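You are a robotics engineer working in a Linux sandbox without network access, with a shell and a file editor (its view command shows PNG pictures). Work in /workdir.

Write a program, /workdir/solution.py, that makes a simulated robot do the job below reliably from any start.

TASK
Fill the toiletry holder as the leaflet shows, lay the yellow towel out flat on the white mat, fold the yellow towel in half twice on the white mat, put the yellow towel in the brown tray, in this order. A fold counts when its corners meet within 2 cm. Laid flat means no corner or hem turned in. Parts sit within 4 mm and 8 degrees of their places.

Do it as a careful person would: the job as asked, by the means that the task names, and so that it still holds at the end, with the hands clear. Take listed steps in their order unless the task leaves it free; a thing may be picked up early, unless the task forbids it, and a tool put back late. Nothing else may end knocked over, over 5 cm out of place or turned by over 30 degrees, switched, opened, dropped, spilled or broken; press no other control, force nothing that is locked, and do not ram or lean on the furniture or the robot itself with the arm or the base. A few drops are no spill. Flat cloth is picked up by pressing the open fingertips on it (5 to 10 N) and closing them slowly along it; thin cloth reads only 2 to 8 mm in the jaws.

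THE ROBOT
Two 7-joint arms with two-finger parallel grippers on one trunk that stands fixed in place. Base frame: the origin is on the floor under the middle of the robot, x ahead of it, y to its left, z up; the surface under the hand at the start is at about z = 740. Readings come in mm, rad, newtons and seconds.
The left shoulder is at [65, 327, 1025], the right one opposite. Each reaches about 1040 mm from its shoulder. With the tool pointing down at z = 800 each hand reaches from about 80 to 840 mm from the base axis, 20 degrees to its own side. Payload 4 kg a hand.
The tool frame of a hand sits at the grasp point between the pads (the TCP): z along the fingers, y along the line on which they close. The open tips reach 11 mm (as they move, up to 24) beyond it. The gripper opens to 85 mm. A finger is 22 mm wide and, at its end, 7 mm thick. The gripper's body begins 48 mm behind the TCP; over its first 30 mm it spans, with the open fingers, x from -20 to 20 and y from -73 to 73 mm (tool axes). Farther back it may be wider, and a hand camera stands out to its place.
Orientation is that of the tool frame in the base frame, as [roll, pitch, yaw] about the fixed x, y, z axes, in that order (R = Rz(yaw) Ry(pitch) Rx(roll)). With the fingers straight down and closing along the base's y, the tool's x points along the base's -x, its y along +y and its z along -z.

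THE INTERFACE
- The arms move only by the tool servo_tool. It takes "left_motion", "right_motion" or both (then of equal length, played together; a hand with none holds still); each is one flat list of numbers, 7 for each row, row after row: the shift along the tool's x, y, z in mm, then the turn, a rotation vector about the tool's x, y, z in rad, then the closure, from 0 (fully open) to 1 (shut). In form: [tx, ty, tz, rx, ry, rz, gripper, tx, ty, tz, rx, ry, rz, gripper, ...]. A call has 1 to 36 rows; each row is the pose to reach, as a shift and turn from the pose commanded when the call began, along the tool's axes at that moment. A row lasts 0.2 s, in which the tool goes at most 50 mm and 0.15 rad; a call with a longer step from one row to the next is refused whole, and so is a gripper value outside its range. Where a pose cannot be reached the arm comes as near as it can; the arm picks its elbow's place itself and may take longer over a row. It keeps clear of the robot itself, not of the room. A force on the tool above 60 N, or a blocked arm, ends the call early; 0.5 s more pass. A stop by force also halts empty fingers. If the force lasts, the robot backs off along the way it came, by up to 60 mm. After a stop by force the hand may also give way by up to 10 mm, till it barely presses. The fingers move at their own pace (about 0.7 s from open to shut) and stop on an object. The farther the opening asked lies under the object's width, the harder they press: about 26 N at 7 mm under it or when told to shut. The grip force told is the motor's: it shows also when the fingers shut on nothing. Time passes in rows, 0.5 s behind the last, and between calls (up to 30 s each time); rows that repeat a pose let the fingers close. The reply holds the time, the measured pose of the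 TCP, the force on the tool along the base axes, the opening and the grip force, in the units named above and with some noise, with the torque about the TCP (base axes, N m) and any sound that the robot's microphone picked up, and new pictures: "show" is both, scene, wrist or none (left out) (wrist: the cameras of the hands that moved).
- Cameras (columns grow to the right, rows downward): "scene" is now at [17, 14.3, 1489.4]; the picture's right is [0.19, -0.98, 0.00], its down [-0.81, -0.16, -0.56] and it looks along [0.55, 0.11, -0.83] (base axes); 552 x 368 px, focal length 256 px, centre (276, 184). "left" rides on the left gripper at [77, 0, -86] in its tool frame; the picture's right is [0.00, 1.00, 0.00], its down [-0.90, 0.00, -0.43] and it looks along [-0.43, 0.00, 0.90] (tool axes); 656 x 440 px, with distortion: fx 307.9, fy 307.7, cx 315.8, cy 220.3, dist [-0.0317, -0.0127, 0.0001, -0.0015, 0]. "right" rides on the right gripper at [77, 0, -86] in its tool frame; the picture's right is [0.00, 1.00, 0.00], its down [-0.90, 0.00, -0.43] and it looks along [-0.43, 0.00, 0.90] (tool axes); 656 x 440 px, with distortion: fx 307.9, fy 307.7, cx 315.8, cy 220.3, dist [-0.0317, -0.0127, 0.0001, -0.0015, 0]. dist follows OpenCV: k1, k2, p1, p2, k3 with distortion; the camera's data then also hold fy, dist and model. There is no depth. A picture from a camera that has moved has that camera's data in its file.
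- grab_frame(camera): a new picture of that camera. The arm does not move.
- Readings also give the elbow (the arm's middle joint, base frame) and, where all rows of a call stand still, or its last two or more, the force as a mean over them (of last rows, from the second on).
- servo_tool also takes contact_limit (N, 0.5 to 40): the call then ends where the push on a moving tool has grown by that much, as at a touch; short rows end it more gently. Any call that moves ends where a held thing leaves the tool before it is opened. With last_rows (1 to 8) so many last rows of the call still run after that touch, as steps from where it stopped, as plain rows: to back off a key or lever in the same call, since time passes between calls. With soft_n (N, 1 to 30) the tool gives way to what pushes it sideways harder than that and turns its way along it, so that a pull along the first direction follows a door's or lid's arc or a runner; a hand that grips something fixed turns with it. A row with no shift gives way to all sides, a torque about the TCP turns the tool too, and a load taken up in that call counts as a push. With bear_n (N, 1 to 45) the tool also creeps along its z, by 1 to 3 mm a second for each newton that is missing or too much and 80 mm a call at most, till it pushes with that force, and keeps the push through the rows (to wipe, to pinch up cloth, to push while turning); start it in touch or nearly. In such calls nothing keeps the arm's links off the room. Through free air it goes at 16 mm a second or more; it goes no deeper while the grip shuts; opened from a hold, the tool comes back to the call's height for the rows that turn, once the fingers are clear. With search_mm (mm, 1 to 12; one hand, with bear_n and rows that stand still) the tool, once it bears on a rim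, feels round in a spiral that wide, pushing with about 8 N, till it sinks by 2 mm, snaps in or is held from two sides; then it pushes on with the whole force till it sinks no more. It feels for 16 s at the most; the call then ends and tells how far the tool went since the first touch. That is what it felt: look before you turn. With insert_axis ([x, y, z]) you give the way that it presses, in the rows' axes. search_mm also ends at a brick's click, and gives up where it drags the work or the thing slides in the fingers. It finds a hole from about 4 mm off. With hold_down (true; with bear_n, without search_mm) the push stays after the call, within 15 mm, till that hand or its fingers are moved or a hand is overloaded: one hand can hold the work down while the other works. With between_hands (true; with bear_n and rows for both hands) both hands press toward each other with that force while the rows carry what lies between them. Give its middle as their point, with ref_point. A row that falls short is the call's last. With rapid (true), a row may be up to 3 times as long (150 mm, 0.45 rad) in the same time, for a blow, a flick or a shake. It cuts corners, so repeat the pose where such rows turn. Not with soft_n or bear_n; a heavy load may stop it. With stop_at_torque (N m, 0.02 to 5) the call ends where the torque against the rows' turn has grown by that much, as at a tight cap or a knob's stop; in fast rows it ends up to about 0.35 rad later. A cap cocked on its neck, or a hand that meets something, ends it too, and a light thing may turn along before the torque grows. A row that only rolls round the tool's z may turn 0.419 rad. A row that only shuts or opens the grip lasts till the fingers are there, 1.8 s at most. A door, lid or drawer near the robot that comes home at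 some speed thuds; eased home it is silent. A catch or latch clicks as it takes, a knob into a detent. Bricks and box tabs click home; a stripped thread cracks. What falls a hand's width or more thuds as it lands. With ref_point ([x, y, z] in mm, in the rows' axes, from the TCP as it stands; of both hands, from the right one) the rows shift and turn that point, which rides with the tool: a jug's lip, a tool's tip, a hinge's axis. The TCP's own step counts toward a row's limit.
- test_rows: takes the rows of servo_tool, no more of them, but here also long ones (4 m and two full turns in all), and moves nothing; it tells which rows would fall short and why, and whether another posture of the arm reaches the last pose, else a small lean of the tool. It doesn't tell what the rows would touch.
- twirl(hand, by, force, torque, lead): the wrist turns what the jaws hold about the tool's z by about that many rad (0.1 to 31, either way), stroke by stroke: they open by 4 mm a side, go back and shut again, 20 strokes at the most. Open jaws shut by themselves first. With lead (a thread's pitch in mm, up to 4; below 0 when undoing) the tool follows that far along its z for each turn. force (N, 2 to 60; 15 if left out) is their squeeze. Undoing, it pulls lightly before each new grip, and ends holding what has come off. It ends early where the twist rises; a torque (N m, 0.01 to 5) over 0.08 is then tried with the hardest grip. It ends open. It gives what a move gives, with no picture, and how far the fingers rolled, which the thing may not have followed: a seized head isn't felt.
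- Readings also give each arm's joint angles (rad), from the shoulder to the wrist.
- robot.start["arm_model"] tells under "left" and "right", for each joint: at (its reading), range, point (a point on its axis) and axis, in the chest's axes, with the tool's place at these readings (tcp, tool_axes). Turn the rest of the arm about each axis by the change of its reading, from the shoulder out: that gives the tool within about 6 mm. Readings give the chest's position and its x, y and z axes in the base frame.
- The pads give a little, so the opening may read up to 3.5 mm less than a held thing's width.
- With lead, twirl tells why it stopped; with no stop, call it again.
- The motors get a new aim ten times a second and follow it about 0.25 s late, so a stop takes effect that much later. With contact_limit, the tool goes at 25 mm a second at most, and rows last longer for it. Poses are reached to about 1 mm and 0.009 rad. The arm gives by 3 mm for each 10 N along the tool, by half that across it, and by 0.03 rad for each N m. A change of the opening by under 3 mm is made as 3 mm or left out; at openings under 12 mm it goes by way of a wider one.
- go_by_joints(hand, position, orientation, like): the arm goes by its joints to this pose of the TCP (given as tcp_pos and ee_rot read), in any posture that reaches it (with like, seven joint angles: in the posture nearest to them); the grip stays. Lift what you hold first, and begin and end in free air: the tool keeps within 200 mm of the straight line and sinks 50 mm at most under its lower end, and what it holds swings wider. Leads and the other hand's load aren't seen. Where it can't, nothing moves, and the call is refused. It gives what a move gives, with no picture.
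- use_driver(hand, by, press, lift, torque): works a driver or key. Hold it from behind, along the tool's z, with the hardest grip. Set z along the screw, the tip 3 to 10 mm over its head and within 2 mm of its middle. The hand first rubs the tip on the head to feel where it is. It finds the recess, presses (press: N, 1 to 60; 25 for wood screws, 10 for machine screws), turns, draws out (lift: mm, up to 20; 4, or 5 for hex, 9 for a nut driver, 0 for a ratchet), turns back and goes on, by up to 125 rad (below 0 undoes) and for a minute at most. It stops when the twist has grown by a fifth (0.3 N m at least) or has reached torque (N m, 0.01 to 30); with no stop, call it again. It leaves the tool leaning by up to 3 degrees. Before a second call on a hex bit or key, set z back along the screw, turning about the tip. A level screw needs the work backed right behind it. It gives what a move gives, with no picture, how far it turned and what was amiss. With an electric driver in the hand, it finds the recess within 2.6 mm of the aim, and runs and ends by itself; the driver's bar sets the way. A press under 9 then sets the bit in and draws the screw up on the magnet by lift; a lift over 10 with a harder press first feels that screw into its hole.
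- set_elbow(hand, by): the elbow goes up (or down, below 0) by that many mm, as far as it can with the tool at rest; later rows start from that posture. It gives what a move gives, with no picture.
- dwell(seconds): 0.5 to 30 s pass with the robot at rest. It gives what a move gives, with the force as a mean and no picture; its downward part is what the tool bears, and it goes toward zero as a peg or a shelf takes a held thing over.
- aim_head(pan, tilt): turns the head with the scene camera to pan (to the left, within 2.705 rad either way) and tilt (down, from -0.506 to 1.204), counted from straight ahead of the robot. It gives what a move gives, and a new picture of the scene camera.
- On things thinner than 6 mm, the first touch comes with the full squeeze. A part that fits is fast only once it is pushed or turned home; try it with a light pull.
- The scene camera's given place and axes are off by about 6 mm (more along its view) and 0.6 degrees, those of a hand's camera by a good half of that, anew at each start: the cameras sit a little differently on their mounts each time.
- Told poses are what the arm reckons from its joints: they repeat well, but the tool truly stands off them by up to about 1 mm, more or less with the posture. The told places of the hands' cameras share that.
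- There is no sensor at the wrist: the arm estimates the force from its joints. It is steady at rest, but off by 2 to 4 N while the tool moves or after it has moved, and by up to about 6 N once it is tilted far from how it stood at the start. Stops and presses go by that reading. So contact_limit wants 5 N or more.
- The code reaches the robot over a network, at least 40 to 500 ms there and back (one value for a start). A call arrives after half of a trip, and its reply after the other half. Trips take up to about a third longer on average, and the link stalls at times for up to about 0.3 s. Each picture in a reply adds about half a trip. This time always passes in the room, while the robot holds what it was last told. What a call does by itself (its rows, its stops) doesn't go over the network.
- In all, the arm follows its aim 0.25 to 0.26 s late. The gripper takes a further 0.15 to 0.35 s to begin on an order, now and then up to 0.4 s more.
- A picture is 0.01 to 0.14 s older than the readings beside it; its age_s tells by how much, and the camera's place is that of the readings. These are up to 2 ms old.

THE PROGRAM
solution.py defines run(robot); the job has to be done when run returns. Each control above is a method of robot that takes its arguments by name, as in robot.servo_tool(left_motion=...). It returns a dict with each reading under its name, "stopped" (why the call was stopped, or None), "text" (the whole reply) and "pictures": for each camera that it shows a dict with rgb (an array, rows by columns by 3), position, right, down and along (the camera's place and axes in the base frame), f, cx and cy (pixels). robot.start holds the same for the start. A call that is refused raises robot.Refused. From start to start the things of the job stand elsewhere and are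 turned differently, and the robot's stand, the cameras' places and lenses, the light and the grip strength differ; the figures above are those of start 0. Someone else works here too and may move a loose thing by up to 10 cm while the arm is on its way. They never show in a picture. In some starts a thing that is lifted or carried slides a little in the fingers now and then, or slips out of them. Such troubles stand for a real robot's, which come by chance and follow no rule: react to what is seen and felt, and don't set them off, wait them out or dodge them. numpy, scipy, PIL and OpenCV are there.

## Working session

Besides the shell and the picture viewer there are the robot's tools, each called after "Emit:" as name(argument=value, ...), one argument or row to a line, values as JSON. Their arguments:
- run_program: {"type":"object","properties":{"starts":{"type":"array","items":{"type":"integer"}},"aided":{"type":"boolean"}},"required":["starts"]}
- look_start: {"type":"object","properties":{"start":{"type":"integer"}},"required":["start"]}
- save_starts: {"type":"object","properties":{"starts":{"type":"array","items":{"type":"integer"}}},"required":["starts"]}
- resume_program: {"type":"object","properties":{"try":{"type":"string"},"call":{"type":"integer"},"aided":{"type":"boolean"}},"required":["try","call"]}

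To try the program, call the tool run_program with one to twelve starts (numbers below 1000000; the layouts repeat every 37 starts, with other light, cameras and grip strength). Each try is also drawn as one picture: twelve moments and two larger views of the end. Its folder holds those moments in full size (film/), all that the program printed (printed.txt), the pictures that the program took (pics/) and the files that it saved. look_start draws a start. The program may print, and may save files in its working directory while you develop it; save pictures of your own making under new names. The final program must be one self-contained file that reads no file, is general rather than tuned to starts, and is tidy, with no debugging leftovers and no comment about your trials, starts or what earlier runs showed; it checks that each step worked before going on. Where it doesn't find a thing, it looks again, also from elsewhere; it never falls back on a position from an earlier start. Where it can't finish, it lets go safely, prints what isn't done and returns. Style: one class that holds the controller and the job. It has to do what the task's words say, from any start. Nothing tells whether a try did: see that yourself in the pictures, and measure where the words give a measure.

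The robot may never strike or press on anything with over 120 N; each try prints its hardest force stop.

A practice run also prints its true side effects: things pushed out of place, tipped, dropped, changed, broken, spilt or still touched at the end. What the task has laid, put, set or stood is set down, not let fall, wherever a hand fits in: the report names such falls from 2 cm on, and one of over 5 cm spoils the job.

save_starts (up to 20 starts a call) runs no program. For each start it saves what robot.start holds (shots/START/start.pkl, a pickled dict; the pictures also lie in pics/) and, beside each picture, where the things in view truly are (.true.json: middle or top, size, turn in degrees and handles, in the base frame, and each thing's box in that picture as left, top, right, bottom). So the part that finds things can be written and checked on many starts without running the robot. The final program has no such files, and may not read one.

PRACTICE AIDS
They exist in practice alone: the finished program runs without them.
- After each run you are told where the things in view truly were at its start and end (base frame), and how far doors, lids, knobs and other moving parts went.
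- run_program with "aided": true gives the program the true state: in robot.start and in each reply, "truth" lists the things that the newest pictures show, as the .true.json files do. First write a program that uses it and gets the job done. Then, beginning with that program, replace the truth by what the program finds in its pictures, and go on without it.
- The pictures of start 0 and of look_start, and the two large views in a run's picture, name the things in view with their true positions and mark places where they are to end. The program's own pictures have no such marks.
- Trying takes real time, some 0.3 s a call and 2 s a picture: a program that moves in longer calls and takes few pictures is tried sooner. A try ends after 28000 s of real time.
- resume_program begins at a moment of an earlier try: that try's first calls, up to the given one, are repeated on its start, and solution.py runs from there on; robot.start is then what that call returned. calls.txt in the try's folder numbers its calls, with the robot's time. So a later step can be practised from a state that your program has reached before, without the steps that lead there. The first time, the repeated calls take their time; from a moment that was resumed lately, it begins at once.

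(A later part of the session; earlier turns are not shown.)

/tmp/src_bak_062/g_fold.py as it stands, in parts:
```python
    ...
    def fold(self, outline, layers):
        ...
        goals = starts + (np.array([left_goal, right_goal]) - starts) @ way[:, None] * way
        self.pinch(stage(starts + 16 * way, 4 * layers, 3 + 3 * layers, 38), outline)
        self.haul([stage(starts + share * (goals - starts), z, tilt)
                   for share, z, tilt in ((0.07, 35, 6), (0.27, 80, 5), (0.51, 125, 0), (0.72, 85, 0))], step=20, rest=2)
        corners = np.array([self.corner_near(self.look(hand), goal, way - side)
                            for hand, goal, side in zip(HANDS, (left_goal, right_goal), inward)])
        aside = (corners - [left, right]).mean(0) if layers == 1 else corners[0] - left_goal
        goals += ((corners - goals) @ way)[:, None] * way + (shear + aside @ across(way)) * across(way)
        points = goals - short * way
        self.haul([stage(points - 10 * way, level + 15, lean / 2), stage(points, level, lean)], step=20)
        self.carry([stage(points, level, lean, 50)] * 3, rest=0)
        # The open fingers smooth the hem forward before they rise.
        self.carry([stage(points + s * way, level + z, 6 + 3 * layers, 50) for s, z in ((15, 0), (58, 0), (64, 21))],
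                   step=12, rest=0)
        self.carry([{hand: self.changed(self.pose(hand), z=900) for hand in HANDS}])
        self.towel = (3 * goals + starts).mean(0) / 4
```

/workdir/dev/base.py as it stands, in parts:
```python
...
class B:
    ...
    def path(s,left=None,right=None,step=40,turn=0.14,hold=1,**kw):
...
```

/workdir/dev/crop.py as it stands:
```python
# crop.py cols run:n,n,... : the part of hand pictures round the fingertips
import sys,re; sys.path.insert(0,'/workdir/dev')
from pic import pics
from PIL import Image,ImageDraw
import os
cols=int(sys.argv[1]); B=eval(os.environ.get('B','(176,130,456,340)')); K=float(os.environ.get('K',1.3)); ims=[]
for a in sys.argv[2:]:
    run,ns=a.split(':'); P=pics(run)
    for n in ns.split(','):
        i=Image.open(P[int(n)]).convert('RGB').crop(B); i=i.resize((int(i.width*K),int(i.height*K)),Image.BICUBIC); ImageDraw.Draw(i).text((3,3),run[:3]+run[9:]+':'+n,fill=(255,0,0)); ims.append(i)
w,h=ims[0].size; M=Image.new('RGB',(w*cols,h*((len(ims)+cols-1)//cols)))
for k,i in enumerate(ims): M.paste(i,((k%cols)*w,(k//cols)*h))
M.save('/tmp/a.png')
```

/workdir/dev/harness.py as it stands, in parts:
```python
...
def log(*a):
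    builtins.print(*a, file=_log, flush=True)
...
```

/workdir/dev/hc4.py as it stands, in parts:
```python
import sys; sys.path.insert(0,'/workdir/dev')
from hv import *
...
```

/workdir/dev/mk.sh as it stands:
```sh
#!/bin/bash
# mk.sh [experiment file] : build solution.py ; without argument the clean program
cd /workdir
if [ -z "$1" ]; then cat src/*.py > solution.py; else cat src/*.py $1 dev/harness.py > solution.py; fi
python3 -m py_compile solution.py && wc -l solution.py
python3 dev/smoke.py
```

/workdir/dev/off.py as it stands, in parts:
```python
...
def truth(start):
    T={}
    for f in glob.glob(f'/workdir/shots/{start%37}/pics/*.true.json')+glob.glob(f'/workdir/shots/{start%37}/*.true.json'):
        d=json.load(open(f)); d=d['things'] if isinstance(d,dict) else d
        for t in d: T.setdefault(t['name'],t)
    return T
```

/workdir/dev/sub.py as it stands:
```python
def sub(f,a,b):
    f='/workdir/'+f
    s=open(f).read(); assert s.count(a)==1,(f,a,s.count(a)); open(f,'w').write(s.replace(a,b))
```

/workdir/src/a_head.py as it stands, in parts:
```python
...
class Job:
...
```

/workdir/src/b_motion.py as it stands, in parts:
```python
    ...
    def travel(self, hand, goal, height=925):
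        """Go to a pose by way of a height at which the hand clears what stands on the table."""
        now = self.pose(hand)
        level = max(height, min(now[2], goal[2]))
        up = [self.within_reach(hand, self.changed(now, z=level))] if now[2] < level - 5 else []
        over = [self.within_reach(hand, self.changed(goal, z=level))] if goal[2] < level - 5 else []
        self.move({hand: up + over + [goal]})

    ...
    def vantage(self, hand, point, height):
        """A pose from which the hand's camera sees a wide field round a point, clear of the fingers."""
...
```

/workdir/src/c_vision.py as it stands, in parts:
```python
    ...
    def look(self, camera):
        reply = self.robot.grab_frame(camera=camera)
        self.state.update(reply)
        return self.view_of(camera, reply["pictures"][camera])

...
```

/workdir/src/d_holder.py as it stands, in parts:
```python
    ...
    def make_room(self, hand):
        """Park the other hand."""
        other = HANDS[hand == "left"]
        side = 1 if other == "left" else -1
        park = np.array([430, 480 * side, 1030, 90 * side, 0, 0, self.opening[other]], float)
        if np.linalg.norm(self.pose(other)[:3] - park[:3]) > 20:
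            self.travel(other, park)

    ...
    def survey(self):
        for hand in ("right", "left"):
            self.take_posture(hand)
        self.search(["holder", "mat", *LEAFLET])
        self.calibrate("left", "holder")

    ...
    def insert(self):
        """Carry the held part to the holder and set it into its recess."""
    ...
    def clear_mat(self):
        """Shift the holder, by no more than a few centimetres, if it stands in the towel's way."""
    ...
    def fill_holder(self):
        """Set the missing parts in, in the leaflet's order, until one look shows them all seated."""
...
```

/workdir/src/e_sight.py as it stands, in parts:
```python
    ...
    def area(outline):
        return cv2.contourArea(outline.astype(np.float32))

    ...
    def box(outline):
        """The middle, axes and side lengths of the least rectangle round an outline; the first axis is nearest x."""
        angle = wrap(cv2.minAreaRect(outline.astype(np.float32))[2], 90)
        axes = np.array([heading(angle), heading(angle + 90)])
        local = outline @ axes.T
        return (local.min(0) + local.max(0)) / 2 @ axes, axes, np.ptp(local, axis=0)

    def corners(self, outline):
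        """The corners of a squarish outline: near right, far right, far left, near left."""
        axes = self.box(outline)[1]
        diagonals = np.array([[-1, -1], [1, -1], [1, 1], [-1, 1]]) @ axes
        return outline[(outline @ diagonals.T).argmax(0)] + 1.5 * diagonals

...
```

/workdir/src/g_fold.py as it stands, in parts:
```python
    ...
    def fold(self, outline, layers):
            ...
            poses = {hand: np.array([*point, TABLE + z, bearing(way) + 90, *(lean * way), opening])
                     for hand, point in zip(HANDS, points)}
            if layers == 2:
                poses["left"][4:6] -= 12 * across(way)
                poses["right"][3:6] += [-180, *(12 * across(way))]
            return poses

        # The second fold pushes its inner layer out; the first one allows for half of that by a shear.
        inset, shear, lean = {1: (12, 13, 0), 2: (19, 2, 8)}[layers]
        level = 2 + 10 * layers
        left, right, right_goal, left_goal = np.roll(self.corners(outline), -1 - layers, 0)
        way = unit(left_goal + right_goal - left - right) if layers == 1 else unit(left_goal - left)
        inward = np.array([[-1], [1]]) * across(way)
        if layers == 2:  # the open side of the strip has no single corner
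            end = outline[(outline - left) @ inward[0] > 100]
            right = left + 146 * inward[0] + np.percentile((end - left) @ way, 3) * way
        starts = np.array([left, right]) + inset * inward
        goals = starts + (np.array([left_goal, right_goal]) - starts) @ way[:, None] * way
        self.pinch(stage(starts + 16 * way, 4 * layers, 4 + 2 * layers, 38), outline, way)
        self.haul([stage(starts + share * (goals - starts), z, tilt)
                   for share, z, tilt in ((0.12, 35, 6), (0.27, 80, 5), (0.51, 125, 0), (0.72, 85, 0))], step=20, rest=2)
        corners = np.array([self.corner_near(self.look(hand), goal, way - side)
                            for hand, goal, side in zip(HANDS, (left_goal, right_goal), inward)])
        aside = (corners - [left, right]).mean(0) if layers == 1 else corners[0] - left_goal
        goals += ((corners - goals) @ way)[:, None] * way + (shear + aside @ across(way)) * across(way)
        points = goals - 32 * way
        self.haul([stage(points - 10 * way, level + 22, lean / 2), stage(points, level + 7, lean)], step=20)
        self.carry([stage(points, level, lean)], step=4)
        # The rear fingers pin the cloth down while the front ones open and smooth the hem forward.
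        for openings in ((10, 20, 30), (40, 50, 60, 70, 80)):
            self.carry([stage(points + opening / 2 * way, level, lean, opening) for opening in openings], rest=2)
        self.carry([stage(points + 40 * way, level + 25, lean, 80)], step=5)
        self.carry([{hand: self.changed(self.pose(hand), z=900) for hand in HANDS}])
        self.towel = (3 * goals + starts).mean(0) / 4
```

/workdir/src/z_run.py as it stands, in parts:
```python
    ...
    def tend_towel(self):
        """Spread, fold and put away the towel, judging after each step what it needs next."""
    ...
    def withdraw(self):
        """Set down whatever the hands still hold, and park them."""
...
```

```bash
cd /workdir && grep -E "OUT from|grab_" runs/075_start15/log.txt | tail -12 | cut -c1-60; cat dev/fl.py; cat dev/x_tow.py; cat dev/pic.py
```

```text
  OUT from 233 area 0.50 box [310. 147.] fill 0.92 rel [  9.
238 grab_ {'camera': 'left'}   None 946
239 grab_ {'camera': 'right'}   None 947
245 grab_ {'camera': 'left'}   None 1023
246 grab_ {'camera': 'right'}   None 1026
255 grab_ {'camera': 'left'}   None 1080
  OUT from 252 area 0.26 box [162. 152.] fill 0.90 rel [ 94.
258 grab_ {'camera': 'right'}   None 1091
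265 grab_ {'camera': 'right'}   None 1168
270 grab_ {'camera': 'right'}   None 1249
  OUT from 268 area 0.22 box [130. 158.] fill 0.90 rel [ 130
273 grab_ {'camera': 'left'}   None 1256
# fl.py fold runs : in-jaw length per fold
import re,sys,numpy as np
k=int(sys.argv[1])
for run in sys.argv[2:]:
    L=open(f'/workdir/runs/{run}/log.txt').read().split('\n'); T=None; on=False
    for l in L:
        if 'TOWEL' in l:
            T=np.array(eval(l[l.index('['):l.rindex(']')+1]))
            if on and S: S[-1]['T']=T
        m=re.match(r'(\d+) servo.*? l n\d+ p(\[.*?\]).*? w([\d.]+).*? r n\d+ p(\[.*?\]).*? w([\d.]+)',l)
        if m and on: S.append(dict(n=m[1],P=np.array([eval(m[2]),eval(m[4])])-[0,0,24],w=(float(m[3]),float(m[5])),T=T,bear='bear' in l))
        if 'OUT' in l:
            if on:
                on=False
                try:
                    ib=[i for i,s in enumerate(S) if s['bear']][0]; io=[i for i,s in enumerate(S) if i>ib and s['w'][0]>30][0]
                    T0=S[0]['T']; a=1 if k==1 else 0; sg=-1 if k==1 else 1; b=1-a
                    if k==1: o=np.argsort(T0[:,1]); top=sorted(o[2:],key=lambda i:-T0[i,0]); bot=sorted(o[:2],key=lambda i:-T0[i,0]); hs=[0,1]
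                    else: o=np.argsort(T0[:,0]); top=sorted(o[:2],key=lambda i:T0[i,2]); bot=sorted(o[2:],key=lambda i:T0[i,2]); hs=[1,1]
                    f=lambda v:'%3d'%round(sg*v); s=''
                    for h,t,bo in zip(hs,top,bot):
                        land=S[io-1]
                        s+=' | pinch%s drag%s w%2d short%s L%s slide%s =>%s lat hand%3d corner%3d'%(f(S[ib-1]['P'][h,a]-T0[t,a]),f(T0[bo,a]-S[ib+1]['T'][bo,a]),land['w'][h],f(land['T'][bo,a]-land['P'][h,a]),f(T[t,a]-land['P'][h,a]),f(T[bo,a]-land['T'][bo,a]),f(T[t,a]-T[bo,a]),land['P'][h,b]-land['T'][bo,b]-(S[ib-1]['P'][h,b]-T0[t,b]),T[t,b]-T[bo,b])
                    print(run[:3]+run[9:].ljust(6),s)
                except Exception as e: print(run,'-',e)
            if 'folds %d'%(k-1) in l: on=True; S=[]
TRACE=['can_carry']
def main(j):
    j.survey(); log('CLEARED',_short(j.seen['mat']))
    j.tend_towel(); j.withdraw()
import sys,re,os
def pics(run):
    ns=[(int(l.split()[0]),re.search(r"'camera': '(\w+)'",l).group(1)) for l in open(f'/workdir/runs/{run}/log.txt') if re.match(r'\d+ grab_',l)]
    fs=sorted(f for f in os.listdir(f'/workdir/runs/{run}/pics') if f.endswith('.png') and not f.startswith('000'))
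    fs=fs[len(fs)-len(ns):]
    return {n:f'/workdir/runs/{run}/pics/{f}' for (n,c),f in zip(ns,fs)}
if __name__=='__main__':
    P=pics(sys.argv[1]); print(' '.join(P[int(a)] for a in sys.argv[2:]) if sys.argv[2:] else P)
```

```bash
cd /workdir && for s in 1 12 13 15 16 19 6; do n=$(grep -B6 -E "OUT from .* area 0.2[56] .*folds 2" runs/075_start$s/log.txt | grep grab_ | head -1 | cut -d' ' -f1); echo -n "075_start$s:$n "; done > /tmp/l; cat /tmp/l; B="(240,80,400,240)" K=2.3 python3 dev/crop.py 4 $(cat /tmp/l)
```

```text
075_start1:185 075_start12:189 075_start13:203 075_start15:255 075_start16:209 075_start19:431 075_start6:366 
```

View /tmp/a.png

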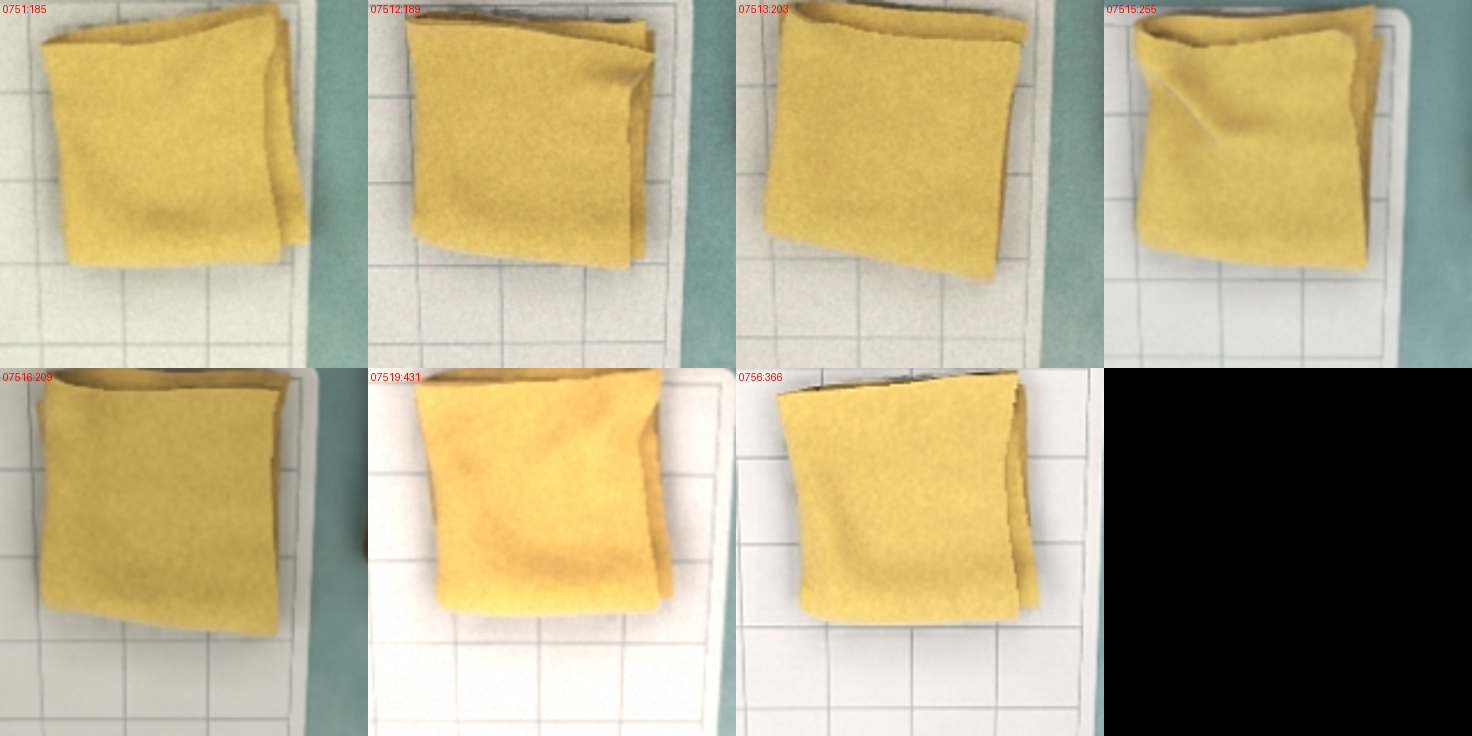

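```bash
cd /workdir && python3 dev/fl.py 2 075_start{1,12,13,15,16,19,6}; python3 dev/fl.py 1 075_start{1,12,13,15,16,19,6}; cat dev/ftr.py; awk '/OUT from 233/,/OUT from 252/' runs/075_start15/log.txt | cut -c1-200
```

```text
0751       | pinch 10 drag  0 w29 short  4 L 19 slide -1 => 16 lat hand  7 corner 12 | pinch -4 drag  1 w29 short 21 L 29 slide -2 => 10 lat hand  2 corner  7
07512      | pinch 15 drag  2 w 3 short 22 L 10 slide -6 => -6 lat hand  4 corner  2 | pinch  1 drag  3 w 3 short 29 L 30 slide -4 =>  5 lat hand  7 corner  7
07513      | pinch 12 drag  0 w 4 short 19 L 21 slide  2 =>  0 lat hand  5 corner  3 | pinch  1 drag  0 w 4 short 26 L 32 slide  2 =>  4 lat hand  1 corner -3
07515      | pinch 14 drag  1 w30 short  7 L 15 slide -1 =>  9 lat hand  3 corner 20 | pinch  0 drag  3 w30 short 17 L 34 slide -1 => 18 lat hand -4 corner  6
07516      | pinch 15 drag  0 w30 short  5 L 17 slide  2 => 10 lat hand  4 corner  5 | pinch  7 drag  1 w30 short 13 L 28 slide  1 => 14 lat hand -1 corner -7
07519      | pinch 13 drag  0 w30 short  9 L 22 slide  2 => 11 lat hand  0 corner  1 | pinch -1 drag  1 w30 short 22 L 32 slide  2 =>  8 lat hand  0 corner  4
0756       | pinch 14 drag  3 w30 short  9 L 21 slide -2 => 14 lat hand  6 corner  6 | pinch  0 drag  3 w30 short 21 L 26 slide -2 =>  7 lat hand  4 corner  5
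0751       | pinch 14 drag  3 w30 short 21 L 21 slide  0 =>  0 lat hand  7 corner 16 | pinch 12 drag  1 w30 short 12 L 19 slide  3 =>  4 lat hand 12 corner 14
07512      | pinch 14 drag  2 w29 short 20 L 19 slide  1 => -2 lat hand  6 corner  9 | pinch 11 drag  0 w30 short 21 L 19 slide  4 => -6 lat hand 14 corner 14
07513      | pinch 16 drag  0 w29 short 18 L 17 slide  1 => -2 lat hand  7 corner  7 | pinch 16 drag  5 w29 short 15 L 21 slide  2 =>  4 lat hand 11 corner 11
07515      | pinch 13 drag  3 w29 short 21 L 18 slide  0 => -3 lat hand 14 corner 12 | pinch 16 drag  0 w30 short 11 L 21 slide  2 =>  8 lat hand 15 corner 14
07516      | pinch 13 drag  0 w30 short 22 L 18 slide  1 => -5 lat hand  6 corner  8 | pinch 16 drag  5 w30 short 19 L 24 slide  2 =>  3 lat hand  3 corner  8
07519      | pinch 12 drag  4 w30 short 20 L 22 slide  1 =>  1 lat hand  9 corner 14 | pinch 10 drag  0 w30 short 16 L 20 slide  5 => -1 lat hand 14 corner 14
0756       | pinch 13 drag  3 w 4 short 35 L 37 slide  1 =>  1 lat hand  3 corner 12 | pinch 12 drag -1 w 4 short 26 L 33 slide  5 =>  2 lat hand 13 corner 15
# ftr.py run fold : true corners through a fold, relative to the goal corners
import re,sys,numpy as np
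for run in sys.argv[2:]:
    k=int(sys.argv[1]); L=open(f'/workdir/runs/{run}/log.txt').read().split('\n'); T=None; on=False; print(run)
    for l in L:
        if 'TOWEL' in l:
            T=np.array(eval(l[l.index('['):l.rindex(']')+1]))
            if on and last: 
                print('  %-4s'%last[0],'hands',' '.join(str((p-o).round().astype(int).tolist()) for p,o in zip(last[1],O)),last[2],'| top',' '.join(str((T[i]-o).astype(int).tolist()) for i,o in zip(top,OT)),'| bot',' '.join(str((T[i]-o).astype(int).tolist()) for i,o in zip(bot,OT))); last=None
        m=re.match(r'(\d+) servo.*? l n\d+ p(\[.*?\]).*? w([\d.]+).*? r n\d+ p(\[.*?\]).*? w([\d.]+)',l)
        if m and on:
            last=(m[1],[np.array(eval(m[2]))-[0,0,24],np.array(eval(m[4]))-[0,0,24]],'w%.0f/%.0f'%(float(m[3]),float(m[5])))
        if 'OUT' in l:
            if on: break
            if 'folds %d'%(k-1) in l:
                on=True; last=None
                if k==1:
                    o=np.argsort(T[:,1]); top=sorted(o[2:],key=lambda i:-T[i,0]); bot=sorted(o[:2],key=lambda i:-T[i,0]); O=OT=[T[i]*[1,1,0]+[0,0,740] for i in bot]
                else:
                    o=np.argsort(T[:,0]); top=sorted(o[:2],key=lambda i:T[i,2]); bot=sorted(o[2:],key=lambda i:T[i,2]); OT=O=[T[bot[0]]*[1,1,0]+[0,0,740]]*2
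                print('   start top',[(T[i]-o).tolist() for i,o in zip(top,OT)])
  OUT from 233 area 0.50 box [310. 147.] fill 0.92 rel [  9. -89.] hems [296. 144. 299. 141.] tips [ 1.  9.  7. 19. 23.] folds 1 gaps [12, 16, 274, 286, 288, 300] open 0.51
237 servo  l n18 p[403.1, 123.9, 838.6] F[-0.7, -1.8, 0.0] w38.5 g0.1 | r n18 p[394.4, 4.6, 837.5] F[-1.7, 1.2, -1.2] w37.4 g0.0  473.9 945
238 grab_ {'camera': 'left'}   None 946
239 grab_ {'camera': 'right'}   None 947
240 servo  l n3 p[401.8, 122.1, 794.3] F[-0.6, -1.6, 0.1] w38.5 g0.0 | r n3 p[395.4, 3.9, 795.4] F[-1.6, 0.5, 0.8] w37.4 g0.0  475.4 949
241 servo {'contact_limit': 7} l n6 p[403.0, 122.5, 772.1] F[-0.1, -0.5, 0.5] w38.5 g0.3 | r n6 p[394.6, 4.6, 770.9] F[-1.1, 2.0, 0.1] w37.4 g0.0  477.2 954
      TOWEL [[395, -6, 750], [381, 5, 745], [669, -5, 745], [681, -2, 759]] 0.52 763.0
242 servo {'bear_n': 8} l n13 p[419.6, 120.2, 771.4] F[-5.5, -2.3, 8.4] w7.3 g17.1 | r n13 p[412.2, 8.3, 770.9] F[-5.2, 3.3, 8.5] w5.6 g10.7  480.4 969
      TOWEL [[414, 0, 758], [413, 10, 744], [668, -6, 745], [678, -3, 759]] 0.48 769.0
243 servo  l n3 p[419.6, 120.2, 771.4] F[-5.4, -2.4, 8.4] w7.3 g17.4 | r n3 p[412.5, 8.3, 770.8] F[-2.8, 1.4, 8.5] w3.8 g41.2  486.4 1002
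      TOWEL [[414, 0, 758], [414, 10, 744], [668, -6, 745], [678, -3, 759]] 0.48 769.0
244 servo  l n17 p[605.4, 122.0, 844.4] F[-1.6, -4.9, -1.0] w4.5 g40.7 | r n17 p[600.2, 5.9, 842.6] F[-0.6, 6.6, 0.5] w3.8 g39.9  490.4 1020
      TOWEL [[600, -2, 830], [598, 8, 816], [668, -6, 745], [678, -3, 759]] 0.27 843.0
245 grab_ {'camera': 'left'}   None 1023
246 grab_ {'camera': 'right'}   None 1026
247 servo  l n5 p[652.9, 119.4, 793.3] F[-1.7, -5.3, 1.4] w4.5 g41.5 | r n5 p[649.5, 2.9, 792.7] F[-2.3, 6.9, 0.4] w3.8 g41.0  492.8 1037
      TOWEL [[651, -5, 780], [651, 5, 766], [668, -9, 745], [677, -8, 756]] 0.26 792.0
248 servo  l n4 p[654.1, 119.5, 787.6] F[-3.0, -5.7, 5.2] w4.5 g41.2 | r n4 p[651.4, 2.4, 786.4] F[-2.1, 5.4, 2.0] w3.8 g40.9  494.2 1046
      TOWEL [[653, -6, 774], [653, 4, 760], [668, -8, 745], [678, -8, 753]] 0.26 786.0
249 servo  l n5 p[668.4, 124.6, 784.1] F[-1.9, -0.9, 2.9] w29.7 g0.3 | r n5 p[664.1, -2.0, 783.3] F[-3.0, 1.1, 0.8] w30.1 g0.4  495.8 1055
      TOWEL [[675, -3, 782], [663, 12, 779], [671, -4, 745], [681, -4, 752]] 0.26 782.0
250 servo  l n7 p[693.6, 121.0, 783.4] F[0.3, -0.8, 0.1] w80.1 g0.5 | r n7 p[690.5, 2.0, 785.1] F[-2.5, 1.2, -0.5] w80.1 g0.0  497.8 1063
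      TOWEL [[699, -1, 753], [679, 13, 774], [670, -6, 745], [680, -7, 753]] 0.26 774.0
251 servo  l n7 p[693.8, 120.5, 811.2] F[-1.2, -0.6, -0.9] w80.1 g0.1 | r n7 p[690.9, 2.6, 810.7] F[-1.8, 2.5, -0.6] w80.1 g0.1  499.8 1068
      TOWEL [[698, -1, 753], [679, 14, 774], [670, -6, 745], [680, -7, 753]] 0.27 776.0
252 servo  l n4 p[693.4, 120.8, 923.2] F[-0.9, -1.4, -0.8] w80.1 g0.0 | r n4 p[690.9, 3.0, 923.7] F[-2.2, 1.7, -0.1] w80.1 g0.1  501.4 1070
253 servo  r n16 p[429.9, -480.7, 1053.3] F[-1.5, 0.5, -1.4] w80.1 g0.0  505.1 1074
254 servo  l n16 p[554.4, 61.4, 1100.2] F[1.0, 0.4, 0.0] w83.3 g0.1  508.9 1078
255 grab_ {'camera': 'left'}   None 1080
  OUT from 252 area 0.26 box [162. 152.] fill 0.90 rel [ 94. -83.] hems [162. 147. 137. 149.] tips [ 1. 11. 21.  4.] folds 2 gaps [10, 19, 21, 22, 24, 28] open 0.27
```

```bash
cd /workdir && for s in 6 19; do awk '/area 0.26 .*folds 2/{f=1} f' runs/075_start$s/log.txt | grep -v -E "\. (fit|find|track|is_seat)|TRUE" | head -28 | cut -c1-150; done;  for s in 1 12 13 15 16 19 6; do n=$(grep -B6 -E "OUT from" runs/075_start$s/log.txt | grep grab_ | tail -1 | cut -d' ' -f1); echo -n "075_start$s:$n "; done > /tmp/l; B="(220,60,420,260)" K=1.8 python3 dev/crop.py 4 $(cat /tmp/l)
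```

```text
  OUT from 363 area 0.26 box [152. 152.] fill 0.93 rel [ 76. -56.] hems [145. 149. 135. 152.] tips [11. 13.  2. 19.] folds 2 gaps [5, 6, 9, 12, 15, 20
367 servo  l n15 p[432.1, 480.1, 1055.6] F[0.6, -0.8, -0.4] w83.2 g0.1  682.1 1383
368 servo  r n18 p[719.7, -22.0, 837.2] F[-1.0, -1.1, 2.3] w67.2 g0.1  686.5 1389
369 grab_ {'camera': 'right'}   None 1390
370 servo  r n2 p[724.5, -22.7, 806.3] F[-0.4, -0.7, 0.7] w67.2 g0.0  687.8 1392
371 servo {'contact_limit': 7} r n6 p[723.3, -23.6, 781.5] F[1.6, -1.0, 3.2] w67.2 g0.2  689.6 1397
      TOWEL [[781, -67, 766], [765, -73, 745], [777, -73, 749], [784, -68, 753]] 0.26 774.0
372 servo {'bear_n': 8} r n18 p[748.5, -17.1, 780.4] F[-2.9, 0.6, 7.9] w18.0 g15.5  693.8 1423
      TOWEL [[786, -50, 761], [778, -65, 745], [789, -63, 748], [794, -56, 751]] 0.2 788.0
373 servo  r n3 p[749.2, -17.6, 780.9] F[-0.3, -0.4, 8.9] w14.8 g37.4  695.8 1443
      TOWEL [[785, -51, 762], [779, -66, 745], [789, -63, 748], [794, -56, 752]] 0.2 789.0
374 servo  r n7 p[744.7, -22.9, 884.7] F[-0.2, -0.6, 2.9] w14.4 g36.0  697.9 1458
      TOWEL [[776, -69, 873], [769, -83, 843], [773, -84, 852], [783, -78, 859]] 0.15 897.0
375 servo  r n17 p[814.5, -297.9, 889.4] F[0.9, -0.2, 0.8] w14.4 g35.4  701.9 1485
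      TOWEL [[829, -352, 882], [819, -366, 851], [824, -368, 863], [832, -364, 869]] 0.14 902.0
376 grab_ {'camera': 'right'}   None 1487
      TOWEL [[829, -352, 882], [818, -366, 851], [824, -368, 863], [832, -364, 869]] 0.14 902.0
377 servo  r n21 p[839.7, -305.4, 789.9] F[1.8, -1.8, 9.0] w13.2 g30.0  707.1 1523
      TOWEL [[856, -358, 780], [855, -374, 754], [855, -375, 768], [863, -369, 770]] 0.2 799.0
378 servo  r n16 p[814.1, -299.3, 779.1] F[2.2, -1.0, 2.4] w78.8 g0.0  711.9 1553
      TOWEL [[849, -365, 766], [860, -371, 748], [854, -373, 754], [859, -368, 758]] 0.25 784.0
379 servo  r n9 p[812.8, -299.0, 922.3] F[0.1, -0.8, 3.2] w78.0 g0.1  714.3 1559
      TOWEL [[853, -367, 765], [862, -371, 748], [857, -374, 754], [862, -368, 758]] 0.25 784.0
380 servo  r n17 p[730.6, -281.7, 1095.0] F[1.8, -0.6, 2.5] w84.0 g0.1  718.3 1564
381 grab_ {'camera': 'right'}   None 1566
  OUT from 379 area 0.25 box [143. 164.] fill 0.89 rel [ 184. -337.] hems [130. 159. 131. 155.] tips [14.  6. 19. 33. 15.] folds None gaps [3, 6, 8, 8
382 servo  r n15 p[430.7, -480.4, 1052.8] F[0.4, -2.1, 0.8] w84.0 g0.0  722.2 1571
383 servo  l n8 p[599.4, 281.6, 994.3] F[-0.2, -0.1, -1.4] w83.2 g0.1  725.2 1575
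  OUT from 428 area 0.26 box [155. 151.] fill 0.92 rel [ 91. -66.] hems [147. 142. 136. 151.] tips [20. 18. 11. 16.] folds 2 gaps [2, 9, 10, 11, 13, 2
432 servo  l n14 p[430.3, 480.2, 1055.8] F[1.6, -0.4, -2.9] w82.8 g0.0  696.3 1354
433 servo  r n18 p[690.5, 24.5, 839.8] F[0.9, 0.0, 1.0] w69.6 g0.1  700.5 1359
434 grab_ {'camera': 'right'}   None 1360
435 servo  r n2 p[691.9, 23.5, 804.1] F[0.3, -0.2, 1.5] w69.6 g0.1  701.6 1361
436 servo {'contact_limit': 7} r n6 p[692.5, 24.1, 780.1] F[1.4, -1.6, 3.0] w66.7 g0.4  703.9 1367
      TOWEL [[745, -24, 762], [733, -24, 745], [746, -24, 748], [754, -20, 749]] 0.26 774.0
437 servo {'bear_n': 8} r n18 p[717.7, 29.3, 779.7] F[-2.3, -1.9, 8.7] w18.5 g17.0  708.0 1389
      TOWEL [[754, -13, 758], [741, -13, 745], [754, -15, 745], [761, -9, 747]] 0.2 788.0
438 servo  r n3 p[718.2, 29.0, 780.0] F[0.1, 0.2, 9.0] w14.9 g39.5  710.1 1402
      TOWEL [[753, -12, 759], [742, -13, 745], [755, -15, 746], [761, -10, 748]] 0.2 789.0
439 servo  r n7 p[712.5, 22.3, 884.6] F[1.2, 0.4, 0.4] w14.4 g37.6  712.1 1415
      TOWEL [[749, -23, 873], [738, -30, 830], [748, -31, 849], [751, -28, 854]] 0.13 897.0
440 servo  r n17 p[741.1, -246.5, 887.9] F[0.9, 0.0, 0.6] w13.9 g36.7  716.0 1439
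      TOWEL [[795, -271, 883], [792, -284, 836], [800, -278, 859], [800, -275, 866]] 0.13 903.0
441 grab_ {'camera': 'right'}   None 1441
      TOWEL [[795, -271, 883], [792, -284, 836], [800, -278, 859], [800, -275, 866]] 0.13 903.0
442 servo  r n23 p[767.9, -230.1, 792.4] F[0.5, -0.7, 7.9] w12.7 g30.7  721.5 1481
      TOWEL [[821, -250, 788], [830, -262, 748], [824, -268, 763], [823, -262, 770]] 0.18 807.0
443 servo  r n16 p[745.3, -244.0, 779.3] F[2.7, 0.1, 2.0] w78.5 g0.8  726.5 1512
      TOWEL [[820, -259, 786], [832, -261, 751], [824, -267, 767], [826, -262, 770]] 0.21 797.0
444 servo  r n9 p[745.4, -243.8, 923.9] F[1.2, -1.0, 0.2] w78.5 g0.1  728.9 1520
      TOWEL [[849, -256, 764], [860, -241, 748], [852, -251, 753], [856, -246, 758]] 0.25 781.0
445 servo  r n11 p[678.3, -227.7, 1099.4] F[1.5, 0.1, 0.6] w85.2 g0.1  731.6 1524
446 grab_ {'camera': 'right'}   None 1525
  OUT from 444 area 0.24 box [145. 155.] fill 0.91 rel [ 183. -324.] hems [136. 145. 130. 154.] tips [18. 19.  6. 15. 30.] folds 2 gaps [6, 6, 6, 12, 
447 servo  r n14 p[429.4, -479.2, 1053.9] F[2.0, 0.6, 0.7] w85.2 g0.0  735.5 1530
448 servo  l n4 p[470.1, 382.8, 993.1] F[-1.1, -0.9, -2.9] w82.8 g0.1  737.0 1532
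```

View /tmp/a.png

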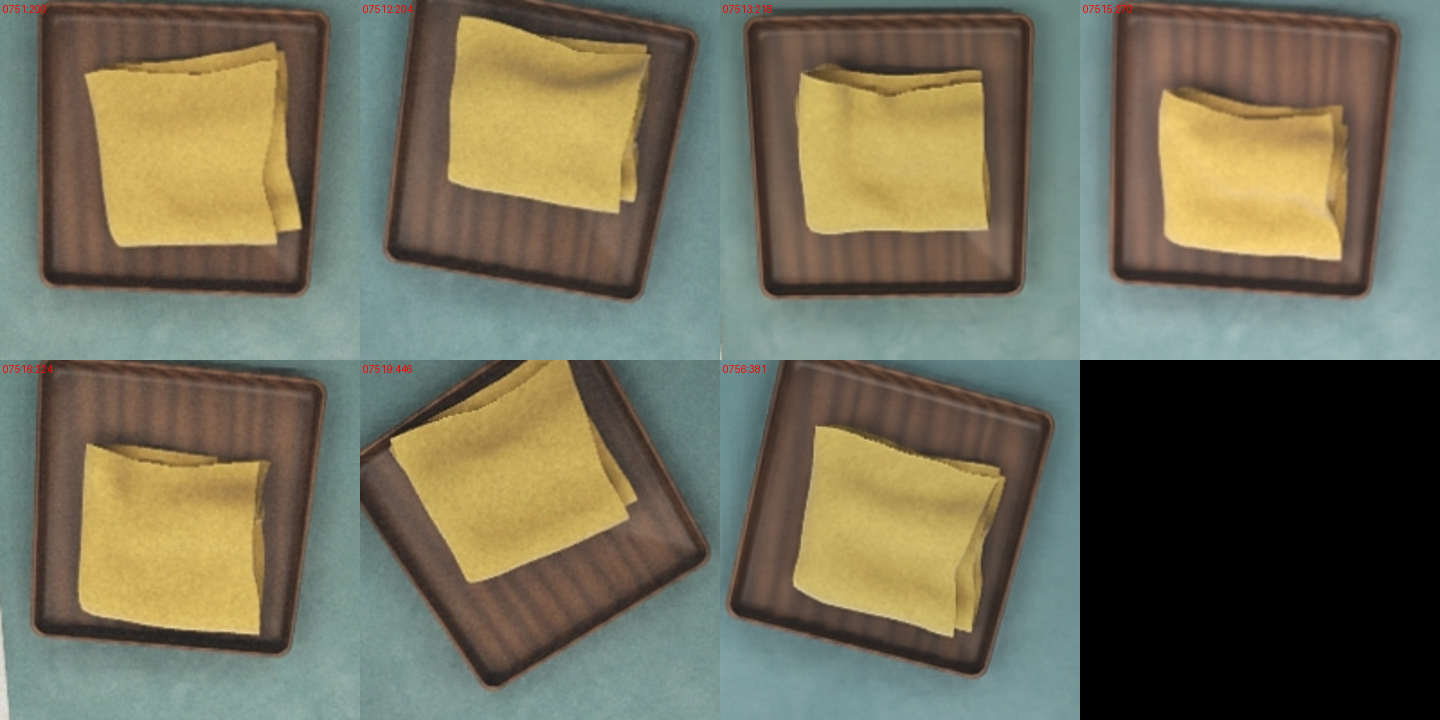

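```bash
cd /workdir && python3 - <<'EOF'
import sys; sys.path.insert(0,'/workdir/dev')
from sub import sub
f='src/g_fold.py'
sub(f,'inset, shear, lean = {1: (12, 13, 0), 2: (19, 2, 8)}[layers]','inset, shear, short, lean = {1: (12, 12, 32, 0), 2: (19, -1, 38, 8)}[layers]')
sub(f,'points = goals - 32 * way','points = goals - short * way')
EOF
cat > dev/x_c.py <<'EOF'
TRACE=['find','fit','take','insert','best_grip','is_seated','track_holder','set_down','can_carry']
def main(j):
    vt=Job.view_towel
    def vt2(j):
        o=vt(j)
        if j.area(o)<0.3*290**2 and j.area(o)>0.8*j.box(o)[2].prod():
            c=j.corners(o)[1]; j.make_room('right')
            for h in (930,):
                j.travel('right',j.vantage('right',c,h),830); j.look('right')
                log('  CLOSE',j.robot.n,c.round(1).tolist(),j.box(o)[1][0].round(3).tolist(),j.robot.truth.get('yellow towel',{}).get('own_corners'))
        return o
    Job.view_towel=vt2
    cn=Job.corner_near
    def cn2(j,v,e,o):
        r=cn(j,v,e,o); log('  CORNER',v['camera'],r.round(1).tolist()); return r
    Job.corner_near=cn2
    j.survey(); j.fill_holder(); j.clear_mat(); j.tend_towel(); log('  SAY round 1 done'); j.tend_towel(); j.fill_holder(); log('  SAY Done'); j.withdraw()
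EOF
dev/mk.sh dev/x_c.py
```

```text
1484 solution.py
smoke ok: go_by_joints
```

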